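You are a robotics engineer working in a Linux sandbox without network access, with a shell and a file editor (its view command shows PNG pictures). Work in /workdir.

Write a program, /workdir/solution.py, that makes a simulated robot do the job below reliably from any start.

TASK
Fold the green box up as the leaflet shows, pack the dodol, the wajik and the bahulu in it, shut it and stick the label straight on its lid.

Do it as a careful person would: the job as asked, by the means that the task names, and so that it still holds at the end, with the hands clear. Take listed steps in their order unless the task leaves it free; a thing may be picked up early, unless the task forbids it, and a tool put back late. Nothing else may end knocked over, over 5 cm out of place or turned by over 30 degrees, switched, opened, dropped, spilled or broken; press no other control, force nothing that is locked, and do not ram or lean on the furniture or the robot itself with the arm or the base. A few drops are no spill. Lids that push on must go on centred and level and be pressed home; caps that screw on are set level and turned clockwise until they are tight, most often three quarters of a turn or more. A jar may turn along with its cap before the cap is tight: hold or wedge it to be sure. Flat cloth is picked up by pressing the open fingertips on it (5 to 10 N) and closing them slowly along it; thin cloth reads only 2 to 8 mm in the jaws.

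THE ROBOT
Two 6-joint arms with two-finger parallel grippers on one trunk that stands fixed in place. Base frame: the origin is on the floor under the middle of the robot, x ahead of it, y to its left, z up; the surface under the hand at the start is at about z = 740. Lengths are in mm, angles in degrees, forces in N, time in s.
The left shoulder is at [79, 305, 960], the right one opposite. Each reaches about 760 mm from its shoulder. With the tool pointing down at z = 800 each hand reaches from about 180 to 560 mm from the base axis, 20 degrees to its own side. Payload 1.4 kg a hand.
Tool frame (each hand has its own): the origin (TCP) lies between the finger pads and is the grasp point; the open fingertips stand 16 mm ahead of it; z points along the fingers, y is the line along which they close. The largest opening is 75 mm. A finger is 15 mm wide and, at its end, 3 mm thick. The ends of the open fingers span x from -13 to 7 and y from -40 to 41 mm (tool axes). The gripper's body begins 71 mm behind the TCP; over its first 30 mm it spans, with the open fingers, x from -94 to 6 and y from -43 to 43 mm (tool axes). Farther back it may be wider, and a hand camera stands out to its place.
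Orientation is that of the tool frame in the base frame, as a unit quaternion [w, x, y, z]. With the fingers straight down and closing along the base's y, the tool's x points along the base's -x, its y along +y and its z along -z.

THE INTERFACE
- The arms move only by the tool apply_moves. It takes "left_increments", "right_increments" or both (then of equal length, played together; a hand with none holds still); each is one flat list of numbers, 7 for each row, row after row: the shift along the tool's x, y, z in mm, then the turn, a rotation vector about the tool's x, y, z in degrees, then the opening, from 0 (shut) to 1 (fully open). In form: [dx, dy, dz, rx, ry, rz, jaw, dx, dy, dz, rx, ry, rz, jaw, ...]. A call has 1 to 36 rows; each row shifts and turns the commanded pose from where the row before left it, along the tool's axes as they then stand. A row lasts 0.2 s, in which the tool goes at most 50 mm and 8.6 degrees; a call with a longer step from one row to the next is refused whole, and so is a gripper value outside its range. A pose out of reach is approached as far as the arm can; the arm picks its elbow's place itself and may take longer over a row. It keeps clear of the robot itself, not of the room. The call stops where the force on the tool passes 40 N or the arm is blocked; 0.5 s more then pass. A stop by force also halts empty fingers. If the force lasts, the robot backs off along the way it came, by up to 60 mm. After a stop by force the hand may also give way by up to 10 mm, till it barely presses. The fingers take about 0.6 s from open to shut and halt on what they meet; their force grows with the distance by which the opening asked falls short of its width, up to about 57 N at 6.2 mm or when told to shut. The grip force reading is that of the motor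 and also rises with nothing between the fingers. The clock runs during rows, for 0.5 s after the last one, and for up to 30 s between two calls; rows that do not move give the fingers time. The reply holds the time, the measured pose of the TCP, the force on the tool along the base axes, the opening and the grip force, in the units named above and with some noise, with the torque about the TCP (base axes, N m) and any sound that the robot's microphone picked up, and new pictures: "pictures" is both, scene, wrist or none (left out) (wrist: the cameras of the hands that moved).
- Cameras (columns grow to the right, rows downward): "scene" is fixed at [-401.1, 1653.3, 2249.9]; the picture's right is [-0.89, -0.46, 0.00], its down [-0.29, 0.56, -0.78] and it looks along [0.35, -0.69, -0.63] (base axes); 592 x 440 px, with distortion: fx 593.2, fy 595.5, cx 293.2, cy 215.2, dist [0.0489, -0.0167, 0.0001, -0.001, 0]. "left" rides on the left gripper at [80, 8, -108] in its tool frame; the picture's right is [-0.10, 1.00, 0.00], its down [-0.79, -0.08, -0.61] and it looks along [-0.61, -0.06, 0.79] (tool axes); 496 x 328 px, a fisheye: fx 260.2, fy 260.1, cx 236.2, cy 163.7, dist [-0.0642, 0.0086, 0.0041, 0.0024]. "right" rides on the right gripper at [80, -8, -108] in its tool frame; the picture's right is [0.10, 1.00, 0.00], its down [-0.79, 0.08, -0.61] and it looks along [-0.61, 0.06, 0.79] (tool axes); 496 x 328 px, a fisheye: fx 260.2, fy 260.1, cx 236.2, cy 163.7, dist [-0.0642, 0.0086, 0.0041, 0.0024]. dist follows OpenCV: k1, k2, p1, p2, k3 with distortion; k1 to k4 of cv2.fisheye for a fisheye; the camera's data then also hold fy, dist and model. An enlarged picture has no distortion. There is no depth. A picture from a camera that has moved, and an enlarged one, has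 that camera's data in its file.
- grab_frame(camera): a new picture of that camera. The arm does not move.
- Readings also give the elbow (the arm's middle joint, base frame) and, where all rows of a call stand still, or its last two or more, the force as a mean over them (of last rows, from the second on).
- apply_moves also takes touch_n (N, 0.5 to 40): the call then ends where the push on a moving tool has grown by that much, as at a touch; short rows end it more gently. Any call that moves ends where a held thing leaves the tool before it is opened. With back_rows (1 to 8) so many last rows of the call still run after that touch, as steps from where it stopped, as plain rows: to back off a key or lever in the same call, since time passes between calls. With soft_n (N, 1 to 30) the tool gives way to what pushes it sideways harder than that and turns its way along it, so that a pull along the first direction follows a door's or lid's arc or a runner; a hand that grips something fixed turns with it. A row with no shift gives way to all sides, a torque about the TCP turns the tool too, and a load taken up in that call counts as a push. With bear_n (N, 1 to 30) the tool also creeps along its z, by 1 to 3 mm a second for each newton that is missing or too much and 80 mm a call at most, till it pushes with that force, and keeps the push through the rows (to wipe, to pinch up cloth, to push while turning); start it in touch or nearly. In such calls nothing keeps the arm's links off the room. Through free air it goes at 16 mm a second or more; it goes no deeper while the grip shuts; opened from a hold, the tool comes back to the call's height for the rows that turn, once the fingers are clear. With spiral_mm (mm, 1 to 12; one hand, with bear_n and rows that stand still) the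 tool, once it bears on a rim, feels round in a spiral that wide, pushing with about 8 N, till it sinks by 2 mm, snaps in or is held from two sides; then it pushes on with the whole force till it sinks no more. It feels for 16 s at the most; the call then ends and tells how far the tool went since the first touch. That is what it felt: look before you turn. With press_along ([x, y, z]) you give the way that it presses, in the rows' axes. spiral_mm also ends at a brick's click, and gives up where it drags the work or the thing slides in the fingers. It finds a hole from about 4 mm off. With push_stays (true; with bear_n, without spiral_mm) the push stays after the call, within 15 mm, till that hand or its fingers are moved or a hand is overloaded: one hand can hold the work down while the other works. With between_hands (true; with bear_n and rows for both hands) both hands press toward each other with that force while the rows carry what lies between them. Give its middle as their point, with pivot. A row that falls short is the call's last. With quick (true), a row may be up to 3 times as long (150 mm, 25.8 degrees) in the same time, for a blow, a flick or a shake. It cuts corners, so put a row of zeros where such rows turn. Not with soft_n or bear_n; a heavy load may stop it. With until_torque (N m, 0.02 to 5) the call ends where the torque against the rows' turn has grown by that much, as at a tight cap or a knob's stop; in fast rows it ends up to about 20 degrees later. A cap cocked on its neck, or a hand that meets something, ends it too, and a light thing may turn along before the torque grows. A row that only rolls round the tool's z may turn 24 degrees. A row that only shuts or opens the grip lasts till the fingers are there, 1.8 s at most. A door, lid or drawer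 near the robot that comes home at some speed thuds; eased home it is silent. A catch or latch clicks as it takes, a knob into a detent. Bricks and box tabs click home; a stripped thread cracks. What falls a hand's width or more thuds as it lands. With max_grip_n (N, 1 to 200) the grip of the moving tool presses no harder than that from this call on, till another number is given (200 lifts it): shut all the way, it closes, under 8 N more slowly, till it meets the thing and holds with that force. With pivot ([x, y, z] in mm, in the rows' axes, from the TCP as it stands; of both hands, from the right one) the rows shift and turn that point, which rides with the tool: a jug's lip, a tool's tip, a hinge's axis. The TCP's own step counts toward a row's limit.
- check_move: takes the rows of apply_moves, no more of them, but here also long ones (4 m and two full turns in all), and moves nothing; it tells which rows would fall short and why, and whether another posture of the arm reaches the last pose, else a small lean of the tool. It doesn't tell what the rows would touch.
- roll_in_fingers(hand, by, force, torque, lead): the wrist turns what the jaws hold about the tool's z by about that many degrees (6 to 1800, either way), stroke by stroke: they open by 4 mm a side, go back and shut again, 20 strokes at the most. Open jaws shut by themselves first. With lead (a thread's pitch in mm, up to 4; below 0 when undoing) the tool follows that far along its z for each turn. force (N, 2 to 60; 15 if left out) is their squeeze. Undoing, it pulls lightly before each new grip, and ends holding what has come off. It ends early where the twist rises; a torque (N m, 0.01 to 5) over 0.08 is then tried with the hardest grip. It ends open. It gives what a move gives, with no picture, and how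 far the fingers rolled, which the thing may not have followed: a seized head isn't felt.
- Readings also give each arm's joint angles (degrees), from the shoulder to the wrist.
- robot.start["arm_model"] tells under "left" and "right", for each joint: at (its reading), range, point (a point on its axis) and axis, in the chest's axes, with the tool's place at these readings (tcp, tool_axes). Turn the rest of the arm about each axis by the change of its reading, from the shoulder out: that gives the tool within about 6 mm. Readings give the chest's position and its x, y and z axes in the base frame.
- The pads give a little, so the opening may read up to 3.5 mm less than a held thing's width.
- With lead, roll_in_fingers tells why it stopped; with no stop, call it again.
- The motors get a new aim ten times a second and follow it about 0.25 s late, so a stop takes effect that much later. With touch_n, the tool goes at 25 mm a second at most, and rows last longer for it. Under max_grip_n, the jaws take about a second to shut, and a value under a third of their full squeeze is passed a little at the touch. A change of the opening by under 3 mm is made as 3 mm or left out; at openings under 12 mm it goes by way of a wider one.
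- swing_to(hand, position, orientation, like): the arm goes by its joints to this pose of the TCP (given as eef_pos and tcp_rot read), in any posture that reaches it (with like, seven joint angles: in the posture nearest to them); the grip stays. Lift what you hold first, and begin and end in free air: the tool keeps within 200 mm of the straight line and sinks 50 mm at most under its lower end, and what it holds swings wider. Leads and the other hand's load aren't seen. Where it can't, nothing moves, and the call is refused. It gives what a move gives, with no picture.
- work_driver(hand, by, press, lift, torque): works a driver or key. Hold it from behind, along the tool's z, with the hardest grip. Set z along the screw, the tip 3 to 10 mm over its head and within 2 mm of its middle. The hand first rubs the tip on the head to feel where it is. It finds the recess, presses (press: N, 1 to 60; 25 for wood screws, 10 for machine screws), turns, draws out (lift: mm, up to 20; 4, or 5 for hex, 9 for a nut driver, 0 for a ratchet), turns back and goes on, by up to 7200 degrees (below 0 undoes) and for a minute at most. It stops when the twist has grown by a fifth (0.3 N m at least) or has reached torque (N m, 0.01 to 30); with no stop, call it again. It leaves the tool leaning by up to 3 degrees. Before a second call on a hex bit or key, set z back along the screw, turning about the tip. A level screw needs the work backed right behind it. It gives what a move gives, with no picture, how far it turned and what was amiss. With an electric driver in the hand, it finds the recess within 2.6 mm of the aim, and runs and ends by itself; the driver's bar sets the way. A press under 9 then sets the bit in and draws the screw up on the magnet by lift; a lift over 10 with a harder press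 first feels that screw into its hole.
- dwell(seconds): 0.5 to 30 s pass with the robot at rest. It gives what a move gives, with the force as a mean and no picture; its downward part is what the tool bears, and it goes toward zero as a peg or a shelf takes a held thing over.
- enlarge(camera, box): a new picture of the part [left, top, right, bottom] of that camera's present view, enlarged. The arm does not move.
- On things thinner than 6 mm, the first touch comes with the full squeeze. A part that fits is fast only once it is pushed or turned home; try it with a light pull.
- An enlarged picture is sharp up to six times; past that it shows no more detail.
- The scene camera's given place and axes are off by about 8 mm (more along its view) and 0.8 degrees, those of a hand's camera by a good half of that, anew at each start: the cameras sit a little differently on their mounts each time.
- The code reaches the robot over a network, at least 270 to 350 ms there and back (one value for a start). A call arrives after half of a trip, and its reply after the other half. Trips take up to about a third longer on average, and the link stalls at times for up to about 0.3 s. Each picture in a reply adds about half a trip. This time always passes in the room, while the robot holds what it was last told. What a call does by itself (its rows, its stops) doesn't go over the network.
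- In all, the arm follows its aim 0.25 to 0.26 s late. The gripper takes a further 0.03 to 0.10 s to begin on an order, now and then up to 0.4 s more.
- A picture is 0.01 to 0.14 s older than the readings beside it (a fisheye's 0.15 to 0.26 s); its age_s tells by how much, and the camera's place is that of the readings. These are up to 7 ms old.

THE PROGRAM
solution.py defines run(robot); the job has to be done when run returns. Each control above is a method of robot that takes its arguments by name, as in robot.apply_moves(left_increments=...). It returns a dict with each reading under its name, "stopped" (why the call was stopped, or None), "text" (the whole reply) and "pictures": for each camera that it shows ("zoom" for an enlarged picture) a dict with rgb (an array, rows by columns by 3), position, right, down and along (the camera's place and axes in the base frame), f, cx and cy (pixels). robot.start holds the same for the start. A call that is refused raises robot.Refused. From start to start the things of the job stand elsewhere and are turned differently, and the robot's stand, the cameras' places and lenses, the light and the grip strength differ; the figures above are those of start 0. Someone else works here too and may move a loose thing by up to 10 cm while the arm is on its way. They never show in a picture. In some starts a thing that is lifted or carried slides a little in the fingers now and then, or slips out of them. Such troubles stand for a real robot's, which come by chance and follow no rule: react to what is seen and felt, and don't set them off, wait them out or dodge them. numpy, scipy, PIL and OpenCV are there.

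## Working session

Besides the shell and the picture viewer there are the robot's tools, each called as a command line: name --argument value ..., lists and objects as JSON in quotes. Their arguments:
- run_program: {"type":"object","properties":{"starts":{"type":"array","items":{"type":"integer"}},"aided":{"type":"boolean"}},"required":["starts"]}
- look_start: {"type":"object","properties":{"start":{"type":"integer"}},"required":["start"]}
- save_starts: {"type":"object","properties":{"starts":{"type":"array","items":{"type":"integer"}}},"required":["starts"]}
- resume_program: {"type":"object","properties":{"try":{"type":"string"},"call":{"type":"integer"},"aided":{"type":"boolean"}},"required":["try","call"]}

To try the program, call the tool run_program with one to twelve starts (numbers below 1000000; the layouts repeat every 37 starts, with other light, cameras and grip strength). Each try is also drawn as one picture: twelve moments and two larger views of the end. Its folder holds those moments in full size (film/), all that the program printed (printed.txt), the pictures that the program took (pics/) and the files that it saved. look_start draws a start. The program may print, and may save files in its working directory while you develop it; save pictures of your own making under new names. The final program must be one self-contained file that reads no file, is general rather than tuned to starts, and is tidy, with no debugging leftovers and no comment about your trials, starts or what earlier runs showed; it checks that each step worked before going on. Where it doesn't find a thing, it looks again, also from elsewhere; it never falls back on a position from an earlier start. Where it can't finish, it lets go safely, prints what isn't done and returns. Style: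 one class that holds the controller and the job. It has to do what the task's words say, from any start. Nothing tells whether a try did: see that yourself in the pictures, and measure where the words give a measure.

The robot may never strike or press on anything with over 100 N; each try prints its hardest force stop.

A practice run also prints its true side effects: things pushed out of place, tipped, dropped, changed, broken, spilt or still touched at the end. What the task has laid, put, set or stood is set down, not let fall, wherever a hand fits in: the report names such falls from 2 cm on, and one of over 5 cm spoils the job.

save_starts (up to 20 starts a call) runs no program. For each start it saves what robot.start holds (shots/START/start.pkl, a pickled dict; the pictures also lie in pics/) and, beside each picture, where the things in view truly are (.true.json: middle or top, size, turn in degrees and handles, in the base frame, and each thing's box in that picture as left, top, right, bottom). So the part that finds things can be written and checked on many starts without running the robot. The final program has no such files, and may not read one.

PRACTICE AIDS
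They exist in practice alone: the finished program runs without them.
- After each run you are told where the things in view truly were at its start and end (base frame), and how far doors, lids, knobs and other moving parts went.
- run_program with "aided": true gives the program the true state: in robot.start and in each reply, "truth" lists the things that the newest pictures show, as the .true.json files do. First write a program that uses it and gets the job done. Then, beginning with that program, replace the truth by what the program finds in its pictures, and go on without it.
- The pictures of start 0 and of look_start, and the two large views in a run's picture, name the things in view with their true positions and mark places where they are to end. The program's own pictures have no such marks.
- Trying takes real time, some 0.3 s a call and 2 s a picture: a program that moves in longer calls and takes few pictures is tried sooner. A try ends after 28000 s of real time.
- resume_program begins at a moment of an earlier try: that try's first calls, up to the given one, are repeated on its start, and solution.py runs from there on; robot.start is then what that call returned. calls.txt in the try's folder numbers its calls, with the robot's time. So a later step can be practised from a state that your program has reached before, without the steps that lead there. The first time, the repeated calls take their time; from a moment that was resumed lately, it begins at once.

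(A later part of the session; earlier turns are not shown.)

```bash
cd /workdir; cat an40.py; python3 an40.py '045_start*' | cut -c1-200 | head -90; grep -n "def set_by" -A6 src/*.py
```

```text
import pickle,glob,re,sys,numpy as np
sys.path.insert(0,'/workdir')
def rel(T,k):
    b=T['green box']; t=T.get(k)
    if not t: return None
    a=np.radians(b['yaw']); d=np.array(t['centre'][:2])-b['centre'][:2]
    x,y=d@(np.cos(a),np.sin(a)),d@(-np.sin(a),np.cos(a)); w=(t['yaw']-b['yaw']+90)%180-90
    return f"{k[0]}({x:.0f},{y:.0f},{w:.0f}{',z%d'%(t['centre'][2]-752) if abs(t['centre'][2]-752)>1 else ''})" if abs(x)<100 and abs(y)<60 else None
for run in sorted(glob.glob('runs/'+sys.argv[1])):
    txt=open(run+'/out.txt').read(); out=[]
    for m in re.finditer(r'^steps (\d+) (\w+)',txt,re.M):
        k=int(m[1])
        if m[2] in('fold','label'): continue
        prev=re.findall(r'=== (\w+ \w+ ?\w*)',txt[:m.start()])[-1]
        f=glob.glob(f'{run}/ck{k}_call*.pkl')[0]; T=pickle.load(open(f,'rb'))[2]
        s=' '.join(filter(None,(rel(T,n) for n in('dodol','wajik','bahulu'))))
        if s and (not out or out[-1][1]!=s): out.append((prev.split()[0],s))
        pass
    print(run[5:],' | '.join(a+' '+b for a,b in out))
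045_start38 put d(-35,-2,1) | put d(-34,-1,1) w(31,-4,-4) | make d(-55,0,-2) w(55,-4,-1) | put d(-56,-1,-2) w(55,-3,-1) b(-1,-1,-1) | bend d(-55,1,-3) w(55,-4,-2) b(-1,0,-1) | bend d(-55,0,-3) w(56,-4
045_start41 put d(-36,-3,-1) | put d(-36,-3,-1) w(30,-0,0) | make d(-54,-3,1) w(53,0,0) | put d(-54,-2,1) w(57,1,0) b(2,-2,-1) | bend d(-55,-3,1) w(57,1,0) b(2,-2,-1) | slide d(-53,-3,0) w(59,-2,-1) b
045_start43 
045_start47 put d(-33,-1,0) | put d(-33,-1,0) w(36,2,0) | make d(-54,-0,1) w(54,3,2) | put d(-55,-1,0) w(54,3,2) b(-0,1,0) | slide d(-53,-0,-1) w(56,0,1) b(2,-0,-2) | bend d(-53,-0,-1) w(56,0,1) b(1,-
045_start48 put d(-35,-9,0) | put d(-35,-8,0) w(35,-1,-1) | make d(-57,-7,3) w(56,-1,-1) | put d(-61,-8,1) w(57,-2,-1) b(-2,-9,-2) | bend d(-61,-8,2) w(57,-2,-1) b(-2,-9,-1) | bend d(-60,-8,2) w(57,-2
045_start49 put d(-34,1,0) | put d(-34,1,0) w(35,-3,0) | make d(-54,3,-4) w(55,-3,-1) | put d(-54,3,-3) w(55,-3,0) b(6,5,-2) | slide d(-55,3,-3) w(56,-2,0) b(6,6,-2) | slide d(-54,2,-3) w(56,-4,0) b(7
045_start53 put d(-30,2,-2) | put d(-30,1,-1) | put d(-30,1,-1) w(34,1,-2) | make d(-52,4,-4) w(57,3,1) | put d(-54,4,-4) w(58,2,1) b(1,-3,-1) | slide d(-53,4,-5) w(58,2,1) b(2,-3,-1) | bend d(-53,4,-
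045_start54 put d(-32,1,-1) | put d(-32,1,-1) w(37,-0,0) | make d(-53,2,-2) w(56,-1,-2) | put d(-54,2,-2) w(56,-1,-1) b(1,-1,0) | slide d(-52,3,-3) w(57,-2,-2) b(2,-1,-1) | bend d(-52,2,-3) w(57,-1,-2
045_start55 put d(-35,-2,0) | put d(-36,-2,0) w(36,3,-1) | make d(-55,-1,-1) w(53,4,2) | put d(-56,-0,0) w(56,4,3) b(0,-4,0) | slide d(-57,0,-1) w(57,4,2) b(-1,-4,-1) | bend d(-56,1,-1) w(58,4,2) b(0,
045_start57 put d(-33,-1,0) | put d(-34,-2,0) w(33,10,0) | make d(-55,-1,-4) w(53,8,6) | put d(-55,-1,-4) w(55,7,5) b(1,7,-1) | bend d(-54,-1,-4) w(55,8,6) b(2,8,0) | slide d(-55,-1,-5) w(54,2,4) b(1,
045_start62 put d(-34,9,-1) | put d(-34,9,-1) w(33,0,0) | make d(-51,8,-4) w(57,1,-2) | put d(-51,8,-4) w(59,2,-1) b(3,-2,-1) | slide d(-55,4,1) w(56,3,3) b(1,-3,2) | bend d(-56,4,1) w(55,4,3) b(0,-2,
045_start63 put d(-32,5,0) | put d(-33,5,0) w(36,1,-1) | make d(-51,7,-4) w(58,2,3) | put d(-54,8,-6) w(58,2,3) b(1,0,0) | slide d(-54,7,-6) w(59,2,3) b(2,0,0) | bend d(-54,8,-6) w(58,2,2) b(2,1,0) | 
src/40_fold.py:5:    def set_by(rest, angle, seconds=0):
src/40_fold.py-6-        """Where a crease rests after it has been held at an angle."""
src/40_fold.py-7-        slack = YIELD * np.exp(-seconds / CREEP)
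src/40_fold.py-8-        return min(rest, SET_SHARE * (angle + slack)) if angle < -slack else max(rest, SET_SHARE * (angle - slack))
src/40_fold.py-9-
src/40_fold.py-10-    def moment(self, name, angle, rest=None):
src/40_fold.py-11-        """The moment (N mm) that holds a crease at an angle."""
```

```bash
cd /workdir; python3 an40.py '045_start63' | tr '|' '\n'; python3 an40.py '045_start48' | tr '|' '\n'; python3 an40.py '045_start41' | tr '|' '\n' | tail -6;  python3 an40.py '045_start55' | tr '|' '\n' | tail -6; cat sim/s1.py
```

```text
045_start63 put d(-32,5,0) 
 put d(-33,5,0) w(36,1,-1) 
 make d(-51,7,-4) w(58,2,3) 
 put d(-54,8,-6) w(58,2,3) b(1,0,0) 
 slide d(-54,7,-6) w(59,2,3) b(2,0,0) 
 bend d(-54,8,-6) w(58,2,2) b(2,1,0) 
 slide d(-55,7,-6) w(58,1,2) b(1,0,-1) 
 bend d(-54,7,-6) w(58,1,2) b(2,0,-1) 
 slide d(-53,8,-8) w(59,1,1) b(3,0,-2) 
 fold d(-51,1,-8) w(63,-2,2) b(5,-5,-1) 
 slide d(-51,-1,-7) w(65,-4,3) b(5,-6,-1) 
 shut d(-50,-1,-7) w(65,-3,1) b(6,-5,-1) 
 press d(-49,-1,-8) w(66,-4,1) b(8,-6,-1)
045_start48 put d(-35,-9,0) 
 put d(-35,-8,0) w(35,-1,-1) 
 make d(-57,-7,3) w(56,-1,-1) 
 put d(-61,-8,1) w(57,-2,-1) b(-2,-9,-2) 
 bend d(-61,-8,2) w(57,-2,-1) b(-2,-9,-1) 
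 bend d(-60,-8,2) w(57,-2,-1) b(-1,-8,-1) 
 fold d(-60,-8,2) w(57,-2,-1) b(-1,-9,-1) 
 slide d(-61,-7,1) w(57,-2,-1) b(-1,-8,-2) 
 shut d(-61,-8,2) w(57,-2,0) b(-1,-8,-1) 
 shut d(-62,-10,2) w(58,-2,-1) b(-2,-9,-1) 
 press d(-62,-9,1) w(60,-3,-1) b(-1,-10,0)
 bend d(-55,-3,1) w(57,1,0) b(2,-2,-1) 
 slide d(-53,-3,0) w(59,-2,-1) b(4,-3,-2) 
 fold d(-53,-4,1) w(59,-1,-1) b(4,-3,-1) 
 slide d(-54,-4,1) w(60,-1,-1) b(4,-3,-1) 
 shut d(-53,-3,1) w(60,-2,-1) b(5,-4,-1) 
 press d(-53,-3,1) w(60,-1,-1) b(5,-4,-1)
 slide d(-57,0,-1) w(57,4,3) b(0,-4,0) 
 bend d(-57,1,-1) w(57,4,2) b(-0,-4,-1) 
 slide d(-56,-0,-1) w(57,3,3) b(0,-5,0) 
 fold d(-55,-4,0) w(57,-3,3) b(0,9,-1) 
 slide d(-55,-7,1) w(58,-3,4) b(0,8,0) 
 shut d(-56,-6,0) w(58,-5,3) b(0,6,-1)
"""s1.py state place stage tries"""
from tr import *
state, place, stage, n = eval(sys.argv[1]), eval(sys.argv[2]), sys.argv[3], int(sys.argv[4])
p, r = fresh(9, state, place, int(os.environ.get('SEED', 0)))
for i, k in enumerate(prog.SWEETS) if stage == 'shut_lid' else ():
    a = r.m.jnt_qposadr[r.m.body(k).jntadr[0]]; P = inv(p.offset) @ p.box @ planar((i - 1) * 54, 3, 0, 12.3); r.d.qpos[a:a + 3] = P[:3, 3] / 1e3; r.d.qpos[a + 3:a + 7] = Rotation.from_matrix(P[:3, :3]).as_quat()[[3, 0, 1, 2]]; p.note(k, p.box @ planar((i - 1) * 54, 3, 0, 0))
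for i in range(n):
    try:
        if getattr(p, stage)(): break
    except Exception: print(traceback.format_exc()[-300:])
    print(os.environ.get('TAG'), p.robot.n, {prog.short(k): (round(p.angles[k]), round(p.now(k))) for k in list(p.panels)[1:] if abs(p.now(k) - state.get(k.replace('left ', '').replace('right ', '').replace(' ', '_'), 0)) > 3})
keep(r)
```

```bash
cd /workdir; grep -n "s.views.append" ex/dev.py | cut -c1-600; ls runs/045_start57/pics | tail -12; grep -l "log.pkl" *.py; sed -n 1,214p src/20_vision.py
```

```text
43:        s.views.append(dict(h=h, n=s.robot.n, reply={k: v for k, v in s.reply.items() if k not in ('pictures', 'text')}, camera=view.camera, q=view.q, truth=dict(s.robot.truth), angles=a0, unsure=u0, guesses=guesses, learnt={k: s.arms[k].learnt for k in HANDS}, box=b0, balls=view.balls, fit=f and dict(eye=f.eye, normal=f.normal, pull=f.pull), place=len(s.box_places) - 1))
751_right.json
751_right.png
755_left.json
755_left.png
764_left.json
764_left.png
766_right.json
766_right.png
767_left.json
767_left.png
769_left.json
769_left.png
an1.py
an10.py
an3.py
an5.py
an6.py
an7.py
e11.py
lib0.py
solution.py
t2.py
vw.py

    # ---------------------------------------------------------------- the box's shape

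    def build_blank(self):
        """The panels, and points along their cut edges and creases."""
        table = dict(MIDDLE_PANELS)
        for h in HANDS:
            for name, (parent, crease, outline) in SIDE_PANELS.items():
                table[f"{h} {name}"] = (f"{h} {parent}" if parent in SIDE_PANELS else parent, -SIDE[h] * X, crease,
                                        (np.array(outline) * (-SIDE[h], 1))[::-SIDE[h]])
        floor = np.array([(-1, -1), (1, -1), (1, 1), (-1, 1)]) * (FLOOR_X, FLOOR_Y)
        self.panels = {"floor": SimpleNamespace(parent=None, outline=floor, line=["floor"])}
        for name, (parent, way, crease, outline) in table.items():
            self.panels[name] = SimpleNamespace(
                parent=parent, way=way, hinge=way * crease + Z * HALF_CARD, axis=np.cross(way, Z),
                outline=np.array(outline, float), line=self.panels[parent].line + [name])
        names = list(self.panels)
        lines = [("floor", "floor", (np.array(SLOT) * (sx, sy))[::sx * sy]) for sx in (1, -1) for sy in (1, -1)]
        for name, panel in self.panels.items():
            hull = cv2.convexHull(panel.outline.astype(np.float32))[:, 0]
            panel.normals = unit(np.roll(hull, -1, 0) - hull) @ [[0, -1], [1, 0]]
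            panel.limits = dot(panel.normals, hull)
            panel.length = norm(panel.outline[0] - panel.outline[-1])
            if panel.parent:
                lines += [(name, name, panel.outline[[-1, 0]]), (panel.parent, name, panel.outline[[0, -1]])]
            if panel.parent and name not in ("back", "lid"):
                lines.append((name, "floor", panel.outline))
        rows = []
        for name, crease, line in lines:
            points, ways = dotted(line, 5.0)
            for point, way in zip(points, ways):
                inside = [p for p in self.panels.values() if p.parent == name and crease == "floor"
                          and abs(point @ p.way[:2] - p.hinge @ p.way) < 2.5]
                if not inside or name == "floor":
                    rows.append((*point, way[1], -way[0], names.index(name), names.index(crease)))
        rows = np.array(rows)
        self.edges = SimpleNamespace(points=np.c_[rows[:, :2], np.full(len(rows), HALF_CARD)],
                                     normals=np.c_[rows[:, 2:4], np.zeros(len(rows))],
                                     panel=rows[:, 4].astype(int), crease=rows[:, 5].astype(int))
        self.moved_by = np.array([[other in panel.line[1:] for other in names] for panel in self.panels.values()])

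    def folded(self, angles=None):
        """Each panel's motion from the flat blank to its place at these crease angles."""
        angles = {**self.angles, **(angles or {})}
        poses = {"floor": np.eye(4)}
        for name, panel in list(self.panels.items())[1:]:
            poses[name] = poses[panel.parent] @ swing(panel.hinge, panel.axis, angles[name])
        return poses

    @property
    def box(self):
        return planar(*self.box_places[-1])

    def hidden(self, eye, points, poses, balls=(np.zeros((0, 3)), 0)):
        """Which points (box frame) the box itself or an arm hides from the eye."""
        sights = points - eye
        length = norm(sights)
        out = np.zeros(len(points), bool)
        for panel, place in zip(self.panels.values(), poses):
            place = shift(SWEET * Z) if self.packed and not panel.parent else place
            start, ways = carry(inv(place), eye), sights @ place[:3, :3]
            t = (HALF_CARD - start[2]) / np.where(abs(ways[:, 2]) < 1e-6, 1e-6, ways[:, 2])
            hits = start[:2] + ways[:, :2] * t[:, None]
            out |= (t > 0) & ((1 - t) * length > 1.5) & (hits @ panel.normals.T < panel.limits + 0.5).all(1)
        centres, radii = balls[0] - eye, balls[1]
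        far = norm(centres)
        along = (sights / length[:, None]) @ centres.T
        near = far ** 2 - along ** 2 < (radii + 1.5 + 0.02 * far) ** 2
        return out | (near & (along > 0) & (along < length[:, None] + radii) & (far > 40)).any(1)

    def edge_points(self, eye, angles):
        """The edges of the faces that are turned toward the eye, in the box frame."""
        poses = np.array(list(self.folded(angles).values()))
        e, own = self.edges, poses[self.edges.panel]
        middle = (own[:, :3, :3] @ e.points[..., None])[..., 0] + own[:, :3, 3]
        outward, up = (own[:, :3, :3] @ e.normals[..., None])[..., 0], own[:, :3, 2]
        facing = dot(unit(eye - middle), up)
        fold = np.array([{**self.angles, **angles}[name] for name in self.panels])[e.crease]
        side = np.sign(facing)
        mitre = np.clip(-side * np.tan(np.radians(fold) / 2), -2, 0.6)
        points = middle + HALF_CARD * (up * side[:, None] + outward * mitre[:, None])
        usable = (abs(facing) > 0.15) & ((e.crease == 0) | (fold > 25))
        return points, outward, up, usable, poses

    # ---------------------------------------------------------------- seeing the box

    def shoot(self, h):
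        """A new view of a hand's camera. The things that it shows are noted."""
        self.reply = {**self.reply, **self.robot.grab_frame(camera=h)}
        view = self.prepare(h, self.reply["pictures"][h])
        view.found = {} if self.arms[h].white is None else self.notice(view)
        return view

    def prepare(self, h, camera):
        """A picture with what the fitting needs: where the arms are in it, and the part that they leave free."""
        rgb = cv2.GaussianBlur(camera["rgb"].astype(np.float32), (0, 0), 0.6)
        view = SimpleNamespace(hand=h, camera=camera, rgb=rgb, green=rgb[..., 1] - rgb[..., 0], light=rgb.mean(2),
                               q=self.joints(h), free=np.ones(rgb.shape[:2], np.uint8))
        view.balls = carry(inv(self.eye(view)), np.vstack([self.true_balls(k, self.joints(k), self.width(k)) for k in HANDS]))
        for centre, radius, pixel in zip(view.balls, np.tile(self.radii, 2), project(camera, view.balls)):
            if norm(centre) > 40 and centre[2] > 0:
                size = camera["f"] * np.arcsin(min(0.99, (radius + 3) / norm(centre))) + 3
                cv2.circle(view.free, tuple(pixel.astype(int)), int(size), 0, -1)
        (red, green, blue), free = np.moveaxis(rgb, -1, 0), view.free > 0
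        view.card = (green > 1.25 * red + 4) & (green > 1.08 * blue + 3) & free
        view.bare = (rgb.min(2) > 0.8 * rgb.max(2)) & (view.light > 0.5 * np.percentile(view.light, 90)) & free
        view.rays = rays(camera, np.stack(choices(range(2, rgb.shape[0], 5), range(2, rgb.shape[1], 5))[::-1], -1))
        return view

    def eye(self, view, learnt=None):
        """The true pose of the camera that took a view."""
        a = self.arms[view.hand]
        learnt = a.learnt if learnt is None else learnt
        return self.true_pose(a, view.q, learnt) @ a.mount @ motion(learnt[12:18])

    def find_edges(self, view, eye, angles, reach):
        """Looks across each visible edge of the model for the edge in the picture."""
        points, outward, up, usable, poses = self.edge_points(eye[:3, 3], angles)
        local = inv(eye)
        pixels = project(view.camera, carry(local, points))
        height, width = view.light.shape
        usable &= (abs(pixels - (width / 2, height / 2)) < (width / 2 - 4, height / 2 - 4)).all(1)
        usable &= unit(carry(local, points))[:, 2] > 0.55
        index = np.flatnonzero(usable)
        index = index[~self.hidden(eye[:3, 3], points[index], poses, (carry(eye, view.balls), np.tile(self.radii, 2)))]
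        points, outward, pixels = points[index], outward[index], pixels[index]
        across = unit(project(view.camera, carry(local, points + np.cross(up[index], outward))) - pixels)[:, ::-1] * (1, -1)
        across *= np.sign(dot(project(view.camera, carry(local, points + outward)) - pixels, across))[:, None]
        offsets = np.arange(-reach - 3.5, reach + 3.6, 0.5)
        line = pixels[:, None] + across[:, None] * offsets[:, None]
        green, light = sample(view.green, line), sample(view.light, line)
        inside, beyond = green[:, :-10], green[:, 10:]
        is_green = inside > 0.17 * light[:, :-10] + 3
        colour = (green[:, 3:-7] - green[:, 7:-3]) / np.maximum(inside, 8)
        shade = abs(light[:, 3:-7] - light[:, 7:-3]) / (light[:, :-10] + light[:, 10:] + 10) * 2
        on_green = beyond > 0.17 * light[:, 10:] + 3
        if angles.get("lid", self.angles["lid"]) > 12:
            shade = np.minimum(shade, abs(light[:, :-10] - light[:, 10:]) / (light[:, :-10] + light[:, 10:] + 10) * 2)
        else:
            on_green &= np.minimum(green[:, 7:-3], green[:, 8:-2]) > 0.15 * light[:, 7:-3]
        found, strength = peak(is_green * np.where(on_green, np.minimum(shade * 1.5, shade * 0.3 + 0.2), colour),
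                               offsets[5:-5], reach)
        return SimpleNamespace(index=index, points=points, across=across, target=pixels + across * found[:, None],
                               off=found, strength=strength, poses=poses)

    def stray(self, view, eye, angles):
        """How much card a view shows outside the model's silhouette, and how much bare table inside it."""
        card, bare = view.card[2::5, 2::5], view.bare[2::5, 2::5]
        points = eye[:3, 3] + 900 * view.rays @ eye[:3, :3].T
        covered, floor = (np.uint8(self.hidden(eye[:3, 3], points, poses)).reshape(card.shape)
                          for poses in (self.folded(angles).values(), [np.eye(4)]))
        near, inside = (cv2.morphologyEx(covered, way, np.ones((3, 3), np.uint8)) > 0 for way in (cv2.MORPH_DILATE, cv2.MORPH_ERODE))
        blobs = cv2.connectedComponents(np.uint8(card))[1]
        return (card & ~near & np.isin(blobs, blobs[inside])).sum() + (bare & inside & (floor == 0)).sum()

    def fit_box(self, view, eye, guess, spread, reaches):
        """Fits the camera's pose (box frame) and the creases to a view.

        spread: how far the box (shift, yaw) and the camera (turn, shift) may be off.
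        """
        names, free = list(self.panels), self.unsure
        columns = [names.index(name) for name in free]
        prior = np.r_[spread[0], spread[0], spread[1], [spread[2]] * 3, [spread[3]] * 3, list(free.values())] ** -2.0
        x, start = np.zeros(len(prior)), eye

        def state():
            return (inv(planar(*x[:3], 0)) @ start @ motion(x[3:9]),
                    {name: guess.get(name, self.angles[name]) + d for name, d in zip(free, x[9:])})

        for reach in reaches:
            eye, angles = state()
            e = self.find_edges(view, eye, angles, reach)
            good = e.strength > 0.14
            index, points, across, off = e.index[good], e.points[good], e.across[good], e.off[good]
            local = carry(inv(eye), points)
            slope = np.stack([dot(project(view.camera, local + d * 0.1) - project(view.camera, local), across) * 10
                              for d in np.eye(3)], -1)
            in_box = slope @ eye[:3, :3].T
            parts = [in_box[:, :2], np.radians(np.cross(points, in_box)[:, 2:]),
                     -np.radians(np.cross(local, slope)), -slope]
            for name, column in zip(free, columns):
                panel, place = self.panels[name], e.poses[column]
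                parts.append((np.radians(np.cross(points - carry(place, panel.hinge), in_box) @ (place[:3, :3] @ panel.axis))
                              * self.moved_by[self.edges.panel[index], column])[:, None])
            jacobian, change = np.hstack(parts), np.zeros(len(x))
            trust = np.clip(e.strength[good] / 0.5, 0.25, 1) ** 2 * np.where(self.edges.crease[index] > 0, 0.3, 1)
            for scale in (reach, reach / 2, reach / 3, reach / 4, reach / 4):
                weight = trust / (1 + ((off - jacobian @ change) / scale) ** 2) ** 2 / max(1, reach / 2) ** 2
                normal, pull = jacobian.T @ (jacobian * weight[:, None]), jacobian.T @ (weight * off)
                change = np.linalg.solve(normal + np.diag(prior), pull - prior * x)
            x = x + change
        eye, angles = state()
        normal, pull = normal[3:, 3:], pull[3:] - normal[3:] @ change
        creases = np.linalg.inv(normal[6:, 6:] + np.diag(prior[9:]))
        hit = np.zeros(len(e.index), bool)
        hit[good] = abs(off - jacobian @ change) < 1.3
        doubt = np.diag(np.linalg.inv(jacobian.T @ (jacobian * weight[:, None]) + np.diag(prior))) ** 0.5
        stray = self.stray(view, eye, angles)
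        return SimpleNamespace(
            eye=eye, guess=guess, angles=angles, stray=stray, doubt=dict(zip(free, doubt[9:])),
            carried={name: hit[self.moved_by[self.edges.panel[e.index], k]] for k, name in enumerate(names)},
            hits=hit.sum(), share=hit.mean() if len(hit) else 0.0, score=hit.sum() - 0.7 * ((~hit).sum() + stray),
            seen={name: hit[(self.edges.panel[e.index] == k) & (self.edges.crease[e.index] == 0)] for k, name in enumerate(names)},
            normal=normal[:6, :6] - normal[:6, 6:] @ creases @ normal[6:, :6],
            pull=pull[:6] - normal[:6, 6:] @ creases @ (pull[6:] - prior[9:] * x[9:]))

    def scan(self, view, fit, name):
        """Tries a crease at all its angles, and fits the box anew with the best one."""
        def score(angle):
            e = self.find_edges(view, fit.eye, {**fit.angles, name: angle}, 3)
            return (1.7 * (e.strength > 0.14) * np.exp(-(e.off / 2.2) ** 2) - 0.7).sum() - 0.7 * self.stray(view, fit.eye, {**fit.angles, name: angle})

        best = max(range(-24, 94, 3) if name == "lid" else range(-45, 115, 3), key=score)
        new = self.fit_box(view, fit.eye, {**fit.angles, name: best}, (3, 1, 0.5, 2), (4, 3, 2, 2))
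```

```bash
cd /workdir; cat > an41.py <<'E'
import glob,re,numpy as np
for run in sorted(glob.glob('runs/04[45]_start*')):
    txt=open(run+'/out.txt').read(); 
    c=[m.start() for m in re.finditer('SOUND heard click',txt)]
    if not c: continue
    first=txt.index('leave',c[0]); done=txt.find('TRAY DONE'); 
    def rng(t,k):
        v=[float(x) for x in re.findall(r' %s=([-\d.]+)(?=\s)'%k,t)]
        return '%.0f/%.0f/%.0f'%(min(v),np.median(v),max(v)) if v else '-'
    a,b=txt[first:done],txt[done:] if done>0 else ''
    print(run[5:],'one: fw',rng(a,'fw'),'bw',rng(a,'bw'),' two: fw',rng(b,'fw'),'bw',rng(b,'bw'))
E
python3 an41.py; grep -n "step.home" -B3 -A3 src/40_fold.py | sed -n 1,12p; sed -n '/def handles/,/def steadied/p' src/40_fold.py
```

```text
044_start39 one: fw 88/90/90 bw 88/88/88  two: fw 89/90/91 bw 89/90/91
044_start40 one: fw 87/90/90 bw 88/88/89  two: fw 90/91/91 bw 89/90/90
044_start42 one: fw 88/90/90 bw 88/88/88  two: fw 89/90/91 bw 89/89/91
044_start44 one: fw 87/91/91 bw 88/88/88  two: fw 89/89/91 bw 89/90/91
044_start50 one: fw 87/90/90 bw 87/88/88  two: fw 89/89/91 bw 89/89/91
044_start52 one: fw 87/89/90 bw 88/88/88  two: fw 90/90/91 bw 89/89/91
044_start58 one: fw 76/89/91 bw 74/81/89  two: fw - bw -
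044_start59 one: fw 87/90/90 bw 88/88/88  two: fw 89/89/90 bw 89/89/91
044_start60 one: fw 87/90/90 bw 88/88/88  two: fw 89/90/91 bw 89/90/91
044_start61 one: fw 87/90/90 bw 88/88/88  two: fw 89/89/91 bw 89/89/90
044_start74 one: fw 87/90/91 bw 88/88/88  two: fw 89/89/90 bw 89/89/91
045_start38 one: fw 88/91/91 bw 88/88/89  two: fw 89/90/90 bw 89/89/91
045_start41 one: fw 87/90/90 bw 88/88/88  two: fw 89/89/91 bw 89/90/91
045_start47 one: fw 87/90/91 bw 88/88/88  two: fw 84/89/91 bw 89/89/91
045_start48 one: fw 87/90/91 bw 88/88/88  two: fw 89/89/91 bw 89/89/91
045_start49 one: fw 87/90/90 bw -  two: fw 89/89/90 bw 89/89/90
045_start53 one: fw 87/87/87 bw 87/87/87  two: fw 89/89/90 bw 88/90/91
045_start54 one: fw 88/91/91 bw 88/89/89  two: fw 85/89/91 bw 89/89/91
045_start55 one: fw 87/88/91 bw 88/88/88  two: fw 89/91/91 bw 89/89/91
045_start57 one: fw 87/90/90 bw 88/88/88  two: fw 89/89/91 bw 89/89/91
045_start62 one: fw 87/90/91 bw 88/88/88  two: fw 90/91/91 bw 89/90/90
045_start63 one: fw 87/87/87 bw -  two: fw 89/89/91 bw 89/89/91
363-            press=[palm(2, LOOSE, 2, rows=4), palm(0, LOOSE, 8, rows=2), palm(0, LOOSE, RIDGE_PRESS, rows=4)],
364-            leave=[palm(0, LOOSE, rows=4), palm(4, 30, rows=2), palm(80, 30)])
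365-        step.palm, step.lag, step.disturbs = palm, lag, ["front", "back", side + " front ear", side + " back ear"]
366:        step.home = {outer: 90, side + " top": 80, name: 100, **dict.fromkeys(step.disturbs[2:], 90)}
367-        step.after, *step.mishaps = ({outer: a, side + " top": top, name: bent}
368-                                     for a, top, bent in ((51, 35, 72), (51, 10, 68), (85, 45, 87), (90, 81, 99)))
369-        return self.steadied(step, side)
--
382-        if 7 < self.width(h) < 14:
383-            self.press_tabs(job)
384-        if self.clicks:
385:            self.angles.update(job.step.home, front=88, back=88)
    def handles(self):
        """Grips on the standing flaps, by which the box can be slid."""
        steps, flat = [], self.angles["back"] < 70
        for name, cost in (("front", 0), *((h + " inner", 12 * flat) for h in HANDS), ("tuck", 24)):
            rest = self.flap_angle(name)
            if rest < 13 or (name != "front" and 20 < self.angles["back"] < 66 and self.slack < 16):
                continue
            if self.folded()[self.panels[name].line[-2 - ("inner" in name)]][2, 2] < cos(12):
                continue
            extras = {56: 0, 64: 0, 76: 20, 88: 30} if rest < 30 or cost else {90: 0, 70: 0} if rest < 70 else {90: 0}
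            for angle, extra in extras.items():
                ways, grip, costs = self.pinch_ways(name, FLAPS[name][1], (0, 17, -17, 32, -32), angle)
                steps.append(self.step("slide by " + name, self.slide, costs + cost + extra + 14 * (rest < 30), self.kin(name),
                                       above=ways[:1], pinch=ways[1:], leave=self.letting_go(name, grip, self.flap_at(name, angle))))
                steps[-1].after = self.flap_at(name, self.set_by(rest, angle, 6))
                if 32 < self.angles["back"] < 66:
                    steps[-1].after["back"] = min(self.angles["back"], 45)
                steps[-1].disturbs = ["back"] if 32 < self.angles["back"] < 86 else []
        return steps + [self.wall_handle(side) for side in HANDS if self.flap_angle(side + " inner") > 170]

    def wall_handle(self, side, press=PINCH_PRESS):
        y, flip, lean = choices((0, -14, -28), (1, -1), (0, 17, -17, 32, -32))
        x = Y * flip[:, None]
        goals = pose(aimed(-Z * cos(lean[:, None]) + x * sin(lean[:, None]), x), np.c_[0 * y - 95 * SIDE[side], y, 0 * y + 42])
        return self.step(f"slide by {side} outer", self.slide, abs(lean) / 5 + abs(y) / 12, self.side_wall(side),
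                         above=[to(shift(0, 0, 48) @ goals, jaw=36)],
                         pinch=[to(goals, force=-press * Z * (press > PINCH_PRESS)), to(rows=2), to(jaw=0, rows=3), to(force=-press * Z, rows=2)],
                         leave=[to(force=0 * Z), to(jaw=34, rows=2), to(shift(0, 0, 55) @ goals)])

    def steadied(self, step, side):
```

```bash
cd /workdir; cat > e70.py <<'E'
from ed import edit
edit('15_room.py',
 ('''        end = self.motor_angles(h, goal)[0]

''','''        end = self.motor_angles(h, goal)[0]
        if self.apart(self.body(h, end, jaw), other) < min(self.apart(self.stance(h), other), -8):
            return None

'''),
 ('''            self.park(OTHER[h])
        self.travel(h, goal, jaw)''','''            if not self.park(OTHER[h]) and not self.parked(OTHER[h]) and self.park(h):
                self.park(OTHER[h])
        self.travel(h, goal, jaw)'''),
 (('    def park(self, h):','        if path is not None:\n            self.follow(h, path, goal, a.jaw)'),
 '''    def parked(self, h):
        return norm(self.arms[h].goal[:3, 3] - PARK * (1, SIDE[h], 1)) < 40

    def park(self, h):
        """Takes a hand to its own side of the table, if there is a way. Tells whether it went."""
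        a, goal = self.arms[h], pose(aimed(-Z, (-1, -0.3 * SIDE[h], 0)), PARK * (1, SIDE[h], 1))
        path = None if self.parked(h) else self.route(h, goal, a.jaw)
'''))
edit('01_const.py',
 ('''PLATE = (np.array([-150, -600, 801]), np.array([151, 600, 864]))
''','''# The plate that carries the arms, and where the left hand waits.
PLATE, PARK = (np.array([-150, -600, 801]), np.array([151, 600, 864])), np.array([260, 420, 930])
'''))
edit('30_plan.py',
 ('''            if a.load or (self.gap(self.stance(h)[1], self.box_slabs()) > 25 and a.goal[2, 3] > TABLE + 50):
''','''            free = min(self.gap(self.stance(h)[1], self.box_slabs()) - 25, a.goal[2, 3] - TABLE - 50, self.apart(self.stance(h), other) + 5)
            if a.load or free > 0:
'''),
 ('''                             shift(aside * 25 + Z * 55) @ a.goal])''',
  '''                             *(shift(spin(Z, turn) @ aside * out + Z * up) @ a.goal
                               for out, up in ((25, 55), (50, 15)) for turn in (0, 45, -45, 90, -90))])'''))
edit('40_fold.py',
 ('''            self.angles.update(job.step.home, front=88, back=88)
            self.unsure = {name: doubt for name, doubt in self.unsure.items() if name not in job.step.home}
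''','''            self.angles.update(job.step.home, front=89.5, back=89)
            fixed = [*job.step.home, *["front", "back"] * any(side + " outer" not in self.unsure for side in HANDS)]
            self.unsure = {name: doubt for name, doubt in self.unsure.items() if name not in fixed}
'''))
edit('50_pack.py',
 ('''    # ---------------------------------------------------------------- shutting
''','''    def snug_step(self, name, jaw=44):
        """A hand astride a side wall runs one finger down its inner face, and pushes the sweet there toward the middle."""
        out = np.sign(self.packed[name][0, 3])
        y, flip, lean = choices((0, 7, -7), (1, -1), (0, 16, -16, 26, -26, 34, -34, 42, -42, 50, -50))
        x = Y * flip[:, None]
        turns = aimed(-Z * cos(lean[:, None]) + x * sin(lean[:, None]), x)

        def at(face, z, back=0, **more):
            tips = np.c_[0 * y + out * (face + jaw / 2), y - back * np.sign(lean * flip), 0 * y + z]
            return to(placed(turns, tips, np.outer(-6.3 * np.sign(lean), X)), jaw=jaw, **more)

        step = self.step(f"push the {name} in", self.snug, abs(lean) / 8 + abs(y) / 2, [name, *self.side_wall("right" if out > 0 else "left")],
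                         above=[at(77, 100, 24)], near=[at(77, 72, 4), at(77, 32)],
                         push=[at(92, 32, rows=4), at(92, 12, rows=4), to(rows=2), at(75, 12, rows=5), to(rows=2)],
                         leave=[at(79, 16), at(79, 72, 4), at(79, 100, 24)])
        step.name = name
        return step

    def snug(self, job):
        self.play_all(job)
        spot = self.packed[job.step.name]
        spot[0, 3] = np.copysign(SWEET[0] + 1, spot[0, 3])

    def close_ranks(self):
        """One try at pushing the outer sweets clear of where the lid's wings come down. Tells whether they are clear already."""
        steps = [(0, self.snug_step(name)) for name, spot in self.packed.items() if abs(spot[0, 3]) > SWEET[0] + 3]
        if steps:
            self.advance(steps)
        return not steps

    # ---------------------------------------------------------------- shutting
'''),
 ('''        """A hand pinches the tuck of the upright lid and turns it over, pressing the box to the table through the lid."""''',
  '''        """A hand pinches the tuck, stands the lid upright and turns the tuck over, pressing the box to the table through the lid."""'''),
 ('''rests["lid"] + 4
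''','''min(rests["lid"] + 4, 1)
        press = np.interp(rests["lid"], (-5, 0, 12, 30), (4, 5.5, 9, 12))
'''),
 ('''rests, PINCH_PRESS)

        step = self.step("fold the tuck"''','''rests, press)

        step = self.step("fold the tuck"'''),
 ('''over=[at(a) for a in np.linspace(start, peak, 9)[1:]], back''','''over=[at(a) for a in np.linspace(start, peak, 9)], back'''),
 ('''leave=self.letting_go("tuck", grip, {"lid": lid, "tuck": rest + 8}))''','''leave=self.letting_go("tuck", grip, {"lid": max(lid, rests["lid"]), "tuck": rest + 8}))'''),
 ('''        if a["lid"] < 20:
            steps = [(abs(yaw) / 10, self.wing_step(side + " wing", yaw)) for side in HANDS if a[side + " wing"] < 82 for yaw in (0, 18, -18)]
            steps = steps or [(rank, self.tuck_step(peak)) for rank, peak in ((0, 102), (1, 95)) if a["tuck"] < 48]
''','''        if a["lid"] < 30:
            steps = [(abs(yaw) / 10, self.wing_step(side + " wing", yaw)) for side in HANDS if a[side + " wing"] < 82 for yaw in (0, 18, -18)]
        if a["lid"] < 45 and a["tuck"] < 48:
            steps = steps or [(0, self.tuck_step(102)), (1, self.tuck_step(95))]
'''),
 ('''to(pose(turns, point + 14 * Z), force=0 * Z, rows=2), to(pose(turns, point), force=-2 * Z, rows=2),
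                     to(force=-force * Z, rows=2), to(rows=2), to(pose(turns, point + 14 * Z), force=0 * Z, rows=3)]''',
  '''to(pose(turns, point + hop * Z), force=0 * Z, rows=2), to(pose(turns, point), force=-2 * Z, rows=2),
                     to(force=-force * Z, rows=2), to(rows=2), to(pose(turns, point + hop * Z), force=0 * Z, rows=3)]'''),
 ('''        turns, tilts = uprights()
        ways = []
''','''        turns, tilts = uprights()
        ways, hop = [], 14 + 95 * cos(min(self.angles["lid"], 90))
'''),
 ('''to(pose(turns, points[0] + 15 * Z))], press''','''to(pose(turns, points[0] + (hop + 1) * Z))], press'''),
 ('''            place = self.label_on_lid()
''','''            place = self.label_on_lid()
            if not self.shut_lid():
                return False
'''))
edit('60_work.py',
 ('''            self.persist("the lid is not shut", self.shut_lid, 20)''','''            with suppress(Snag):
                self.persist("the sweets lie apart", self.close_ranks, 7)
            self.persist("the lid is not shut", self.shut_lid, 20)'''),
 ('self.stick_label, 8)','self.stick_label, 10)'))
E
PYTHONPATH=. python3 e70.py
python3 - <<'E'
s=open('/workdir/ex/x2.py').read()
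s=s.replace("    try: p.persist('shut', p.shut_lid, 20)","    with suppress(Snag): p.persist('snug', p.close_ranks, 7)\n    try: p.persist('shut', p.shut_lid, 20)").replace("p.stick_label, 6)","p.stick_label, 8)").replace("2250, 150","2450, 150").replace("|peel|lay|shut).*:(over","|peel|lay|shut|push the).*:(push|over")
open('/workdir/ex/x2.py','w').write(s)
E
grep -n "shut_lid\|def \|stick_label" dry.py | cut -c1-200; cat sim/tr.py | cut -c1-260
```

```text
8:    def send(s, orders, **o): s.clock += .2*max(map(len,orders.values()))+.9
9:    def wait(s, t): s.clock += t
10:    def joints(s, h): return s.arms[h].q if hasattr(s.arms[h],'q') else Packer.joints(s,h)
11:    def width(s, h): return 9 if vars(s).get('rolling') and s.arms[h].jaw < 1 and s.arms[h].effort[2] > -3 else 46 if s.arms[h].load else max(s.arms[h].jaw, 2)
12:    def settle(s,*a,**k): s.clock += 1.5
13:    def adjust(s): pass
14:    def anchor(s, h): pass
15:    def press_tabs(s, job): s.clicks = 2; s.clock += 45
16:    def roll(s, job): s.rolling = True; Packer.roll(s, job); s.rolling = False
17:    def shoot(s, h): s.clock += .6; return SimpleNamespace(hand=h,q=s.arms[h].q,found={k:v[1] for k,v in s.things.items()})
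18:    def look(s,*a,**k): return None
19:    def slipped(s,*a): return 0*Z
20:    def seek(s, name): s.clock += 5; return
21:    def seek_label(s): s.clock += 5
22:    def await_jaws(s, h): s.clock += 1
23:    def view_inside(s): s.clock += 5
24:    def persist(s, lack, f, n):
29:    def label_on_lid(s): return shift(LID) if s.log[-1].startswith('lay') else None
30:    def begin(s, job):
34:    def nudge(s, job):
36:    def recover(s, e):
40:    def inspect(s, h, after, *more):
51:def load(n, seed=0):
62:def again(n, stage):
65:def print(*a, **k): p.log.append(' '.join(map(str,a))) if 'again' not in a[0] else 0
"""Harness for single-step trials: from tr import *; p, r = fresh(start, angles, place)"""
import sys, os, time, pickle, traceback
os.environ['OPENBLAS_NUM_THREADS'] = '1'; sys.path.insert(0, '/workdir/sim'); import sim
from sim import *
d = '/workdir/sim/out/run_start9_' + os.environ.get('TAG', 't'); os.makedirs(d, exist_ok=True); os.chdir(d); open('prog.py', 'w').write(open('/workdir/solution.py').read()); sys.path.insert(0, d)
import prog
pre2 = dict(front=82); pre3 = dict(pre2, tuck=22); pre4 = dict(pre3, back=63, tuck=21); pre5 = dict(pre4, back=85); pre6 = dict(pre5, front_ear=70, back_ear=70)
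pre6b = dict(pre6, inner=38, top=8); pre7 = dict(pre6, outer=90, top=90, inner=90, front=88, back=88, front_ear=90, back_ear=90); pre8 = dict(pre7, wing=86); pre9 = dict(pre8, tuck=88)
def fresh(n, angles, place, seed=0, clear=True):
    state, r, calls = pickle.load(open(f'/workdir/sim/out/run_start{n}/ck0.pkl', 'rb')); p = prog.Dev(r)
    p.__dict__.update({a: b for a, b in state.items() if a not in ('robot', 'panels', 'edges', 'hand', 'fingers', 'radii', 'rim')}); p.robot.n = calls; p.random = np.random.default_rng(seed)
    r.film = True; r.log = prog.OUT; [vars(a).setdefault('adrift', False) for a in p.arms.values()]
    for name, v in angles.items():
        name = name.replace('_', ' ')
        for m in [name] if name in p.angles else ['left ' + name, 'right ' + name]: p.angles[m] = v; i = r.cn.index(m); r.d.qpos[r.ca[i]] = np.radians(v); r.rest[i] = v; p.unsure[m] = 3.
    for h in HANDS: p.park(h)
    r.m.jnt_range[r.m.joint('tuck').id][1] = np.radians(160)
    f = .13 / sum(r.m.body(k).mass[0] for k in p.panels)
    for k in p.panels: b = r.m.body(k).id; r.m.body_inertia[b] *= f; r.m.body_mass[b] *= f
    for k in prog.SWEETS: b = r.m.body(k).id; r.m.body_inertia[b] *= .02 / r.m.body_mass[b]; r.m.body_mass[b] = .02
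    def setb(body, P): a = r.m.jnt_qposadr[r.m.body(body).jntadr[0]]; r.d.qpos[a:a + 3] = P[:3, 3] / 1e3; r.d.qpos[a + 3:a + 7] = Rotation.from_matrix(P[:3, :3]).as_quat()[[3, 0, 1, 2]]
    r.setb = setb if False else None
    P = planar(*place, 740.05); setb('floor', inv(p.offset) @ P)
    if clear:
        for i, k in enumerate(prog.SWEETS): setb(k, planar(300 + 100 * i, 800, 0, 749.1)); p.note(k, None)
    r.d.qvel[:] = 0; mj.mj_forward(r.m, r.d); r.idle(1); p.box_places.append(np.array(place, float)); p.touched = True; p.adjust(); p.wait(.5); p.inspect('left', {})
    return p, r
def do(p, step, move=False):
    job = p.arrange(step, p.box)
    if not job: return None
    b0 = prog.true_place(p); ok = 'ok'
    try: job.step.run(job)
    except prog.Snag as e: ok = str(e)[:30]; p.recover(e)
    p.wait(.5); return job, ok, prog.true_place(p) - b0
def keep(r): pickle.dump(r.frames, open('frames.pkl', 'wb'))
def resume(n, k, tag=''):
    state, r, calls = pickle.load(open(f'/workdir/sim/out/run_start{n}{tag}/ck{k}.pkl', 'rb')); p = prog.Dev(r)
    p.__dict__.update({a: b for a, b in state.items() if a not in ('robot', 'panels', 'edges', 'hand', 'fingers', 'radii', 'rim')}); p.robot.n = calls; r.film = True; r.log = prog.OUT
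    return p, r
def show(views, name='/workdir/v/f.png', cols=3):
    ims = [np.uint8(v.rgb * (0.6 + 0.4 * v.free[..., None])) for v in views if v is not None]
    while len(ims) % cols: ims.append(ims[0] * 0)
    cv2.imwrite(name, np.vstack([np.hstack(ims[i:i + cols]) for i in range(0, len(ims), cols)])[..., ::-1])
```

```bash
cd /workdir; sed -n 62,90p dry.py | cut -c1-260; ./mk.sh x2; cat > sim/s7.py <<'E'
"""s7.py what state place xs"""
from tr import *
what, more, place = sys.argv[1], eval(sys.argv[2]), eval(sys.argv[3])
p, r = fresh(9, dict(pre7, top=80, inner=100, **more), place, int(os.environ.get('SEED', 0)))
p.unsure = {k: v for k, v in p.unsure.items() if k in ('lid', 'tuck', 'left wing', 'right wing')}
xs = eval(sys.argv[4]) if len(sys.argv) > 4 else (-54, 0, 54)
for x, k in zip(xs, prog.SWEETS):
    a = r.m.jnt_qposadr[r.m.body(k).jntadr[0]]; P = inv(p.offset) @ p.box @ planar(x, 1, 0, 12.3); r.d.qpos[a:a + 3] = P[:3, 3] / 1e3; r.d.qpos[a + 3:a + 7] = Rotation.from_matrix(P[:3, :3]).as_quat()[[3, 0, 1, 2]]; p.note(k, p.box @ planar(np.sign(round(x / 20)) * 53, 1, 0, 0))
def sw():
    B = planar(*prog.true_place(p)); return [(inv(B) @ p.offset @ np.r_[r.d.body(k).xpos * 1e3, 1])[:3].round().tolist() for k in prog.SWEETS]
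for i in range(int(os.environ.get('N', 2))):
    b0 = prog.true_place(p)
    try:
        if getattr(p, what)(): break
    except Exception: print(traceback.format_exc()[-300:])
    print(os.environ.get('TAG'), p.robot.n, {prog.short(k): (round(p.angles[k]), round(p.now(k))) for k in ('lid', 'tuck')}, 'moved', (prog.true_place(p) - b0).round(), sw())
keep(r)
E
cd sim; (time TAG=a N=3 python3 s7.py close_ranks "dict()" "(390,40,-100)" "(-61,-2,58)") 2>&1 | tail -8 & (time TAG=b N=1 python3 s7.py shut_lid "dict(wing=93,lid=13,tuck=0)" "(440,60,-120)") 2>&1 | tail -8; wait; for t in a b; do grep -v "look\|KEY" out/run_start9_$t/out.txt | cut -c1-200; done
```

```text
def again(n, stage):
    p=Dry.__new__(Dry); p.__dict__.update(pickle.load(open(f'/workdir/sim/out/dry{n}_{stage}.pkl','rb'))); p.get_bearings=lambda:None; p.skip=stage; p.log=[]; p.clock=0; p.note_leaflet(); [vars(a).setdefault('adrift',False) for a in p.arms.values()]; return p
FROM, STOP = (sys.argv[2:]+['-','-'])[:2]
def print(*a, **k): p.log.append(' '.join(map(str,a))) if 'again' not in a[0] else 0
if __name__=='__main__':
  for n in eval(sys.argv[1]):
    p=load(n%37,n) if FROM=='-' else again(n,FROM); t=time.time(); b=p.box_places[0]
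    try: p.work()
    except RuntimeError: pickle.dump(p.__dict__|dict(get_bearings=None), open(f'/workdir/sim/out/dry{n}_dead.pkl','wb')); p.log.append(str({k:round(v) for k,v in p.angles.items() if v})+str(p.box_places[-1]))
    except Exception: p.log.append(traceback.format_exc()[-400:])
    sys.stdout.write(f"{n} {b} edge {p.table_edge:.0f} | {len(p.log)} steps {sum(x[0]=='>' for x in p.log)} slides {p.clock:.0f}s cpu {time.time()-t:.0f} | {re.sub(r'(( [^ ]+){1,4}?)\1{2,}',r'\1 ...',' '+' '.join(p.log))}\n"); sys.stdout.flush()
a 50 {'lid': (0, 0), 'tuck': (24, 21)} moved [ 0.  0. -0.] [[-51.0, 3.0, 12.0], [-1.0, 2.0, 12.0], [59.0, 3.0, 12.0]]
a 58 {'lid': (0, 0), 'tuck': (25, 21)} moved [-0. -0.  0.] [[-51.0, 3.0, 12.0], [-1.0, 2.0, 12.0], [50.0, 4.0, 12.0]]

real	0m12.896s
user	0m12.258s
sys	0m0.199s
b 56 {'lid': (27, 25), 'tuck': (48, 44)} moved [ 31. -45.  -4.] [[-66.0, -0.0, 12.0], [-17.0, 7.0, 12.0], [56.0, 6.0, 12.0]]

real	0m28.631s
user	0m27.758s
sys	0m0.247s
   SOUND heard click, click
=== push the dodol in by left t=95.6 cost -25 along [ 0.   5.6 -8.3] box [391.3  38.6 -99.7] 
[47] near t=102.3 | l tip[-99.1  -1.4  36. ] err[0.4 0.2 0.2] F[1.9 0.1 5.8] w44.0 g0 B384,30,741,-99,0 bw=88.0 fw=88.0 lbe=90.0 lfe=90.0 liw=100.0 low=89.9 lwt=80.1 rbe=90.0 rfe=90.0 riw=100.0 row=89
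[48] push t=106.5 | l tip[-98.5  -1.8  16. ] err[-1.  -0.2  0.2] F[-4.1 -7.6  4.5] w44.0 g0 B384,30,741,-99,0 bw=88.0 fw=88.0 lbe=89.9 lfe=89.9 liw=99.9 low=89.6 lwt=80.1 rbe=90.0 rfe=90.0 riw=100.0 r
[49] leave t=109.1 | l tip[-101.3  -25.2  103.9] err[0.  0.4 0.1] F[ 0.9  8.7 -2.6] w44.0 g0 B384,30,741,-99,0 bw=88.0 fw=88.0 lbe=89.9 lfe=89.9 liw=99.9 low=89.6 lwt=80.1 rbe=90.0 rfe=90.0 riw=100.0 
=== push the bahulu in by right t=109.3 cost -29 along [ 0.   5.6 -8.3] box [ 389.3   40.9 -100.5] 
[54] near t=116.8 | r tip[100.    5.9  35.8] err[ 0.5 -0.8 -0.6] F[-1.7 -1.2  4.2] w44.0 g0 B385,30,741,-99,0 bw=88.0 fw=88.0 lbe=90.0 lfe=90.0 liw=99.9 low=89.6 lwt=80.1 rbe=90.0 rfe=90.0 riw=100.0 r
[56] push t=122.0 | r tip[98.2  7.1 16.9] err[0.7 0.4 0.4] F[ 8.3 -2.9  2.9] w44.0 g0 B384,30,741,-99,0 bw=87.9 fw=88.0 lbe=90.0 lfe=90.0 liw=99.9 low=89.6 lwt=80.1 rbe=89.9 rfe=89.9 riw=99.9 row=89.6
[57] leave t=124.7 | r tip[101.4 -16.8 104.8] err[-0.3  0.2  0.2] F[ 0.7  1.  -4.4] w44.0 g0 B384,30,741,-99,0 bw=87.9 fw=88.0 lbe=90.0 lfe=90.0 liw=99.9 low=89.6 lwt=80.1 rbe=89.9 rfe=89.9 riw=99.9 r
   SOUND heard click, click
=== fold the tuck by right t=95.7 cost -14 along [-6.2  1.3 -7.8] box [ 441.4   58.3 -120. ] 
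[47] pinch t=107.1 | r tip[-37.7  28.1 201. ] err[-1.2 -2.6 -1.8] F[-1.   0.1  6.6] w2.4 g40 B435,50,742,-119,0 bw=86.1 fw=88.2 lbe=90.0 lfe=90.0 liw=99.9 llw=93.0 low=89.7 lwt=80.1 l=18.0 rbe=89.9 rf
[48] over t=111.8 | r tip[-33.8  23.2 161.3] err[ 3.8  2.1 -5. ] F[ 4.2 -1.1 11.2] w2.7 g40 B442,41,754,-119,14 bw=85.0 fw=88.8 lbe=90.1 lfe=90.0 liw=100.1 llw=93.0 low=89.7 lwt=79.9 l=33.8 rbe=90.1 r
[51] back t=139.0 | r tip[-28.2  22.9 153.8] err[  9.5  -1.7 -30.4] F[ 0.8 -0.2  1.7] w2.1 g40 B485,-12,750,-122,5 bw=89.2 fw=88.9 lbe=89.9 lfe=89.9 liw=100.0 llw=92.4 low=89.8 lwt=80.1 l=51.9 rbe=90.
[52] leave t=141.8 | r tip[-38.  -52.7 190.7] err[-0.  -1.2 -0.2] F[ 1.   1.4 -4.3] w34.0 g0 B466,5,741,-123,0 bw=89.2 fw=89.2 lbe=90.0 lfe=90.0 liw=99.9 llw=93.0 low=89.7 lwt=80.1 l=25.3 rbe=90.0 rfe
```

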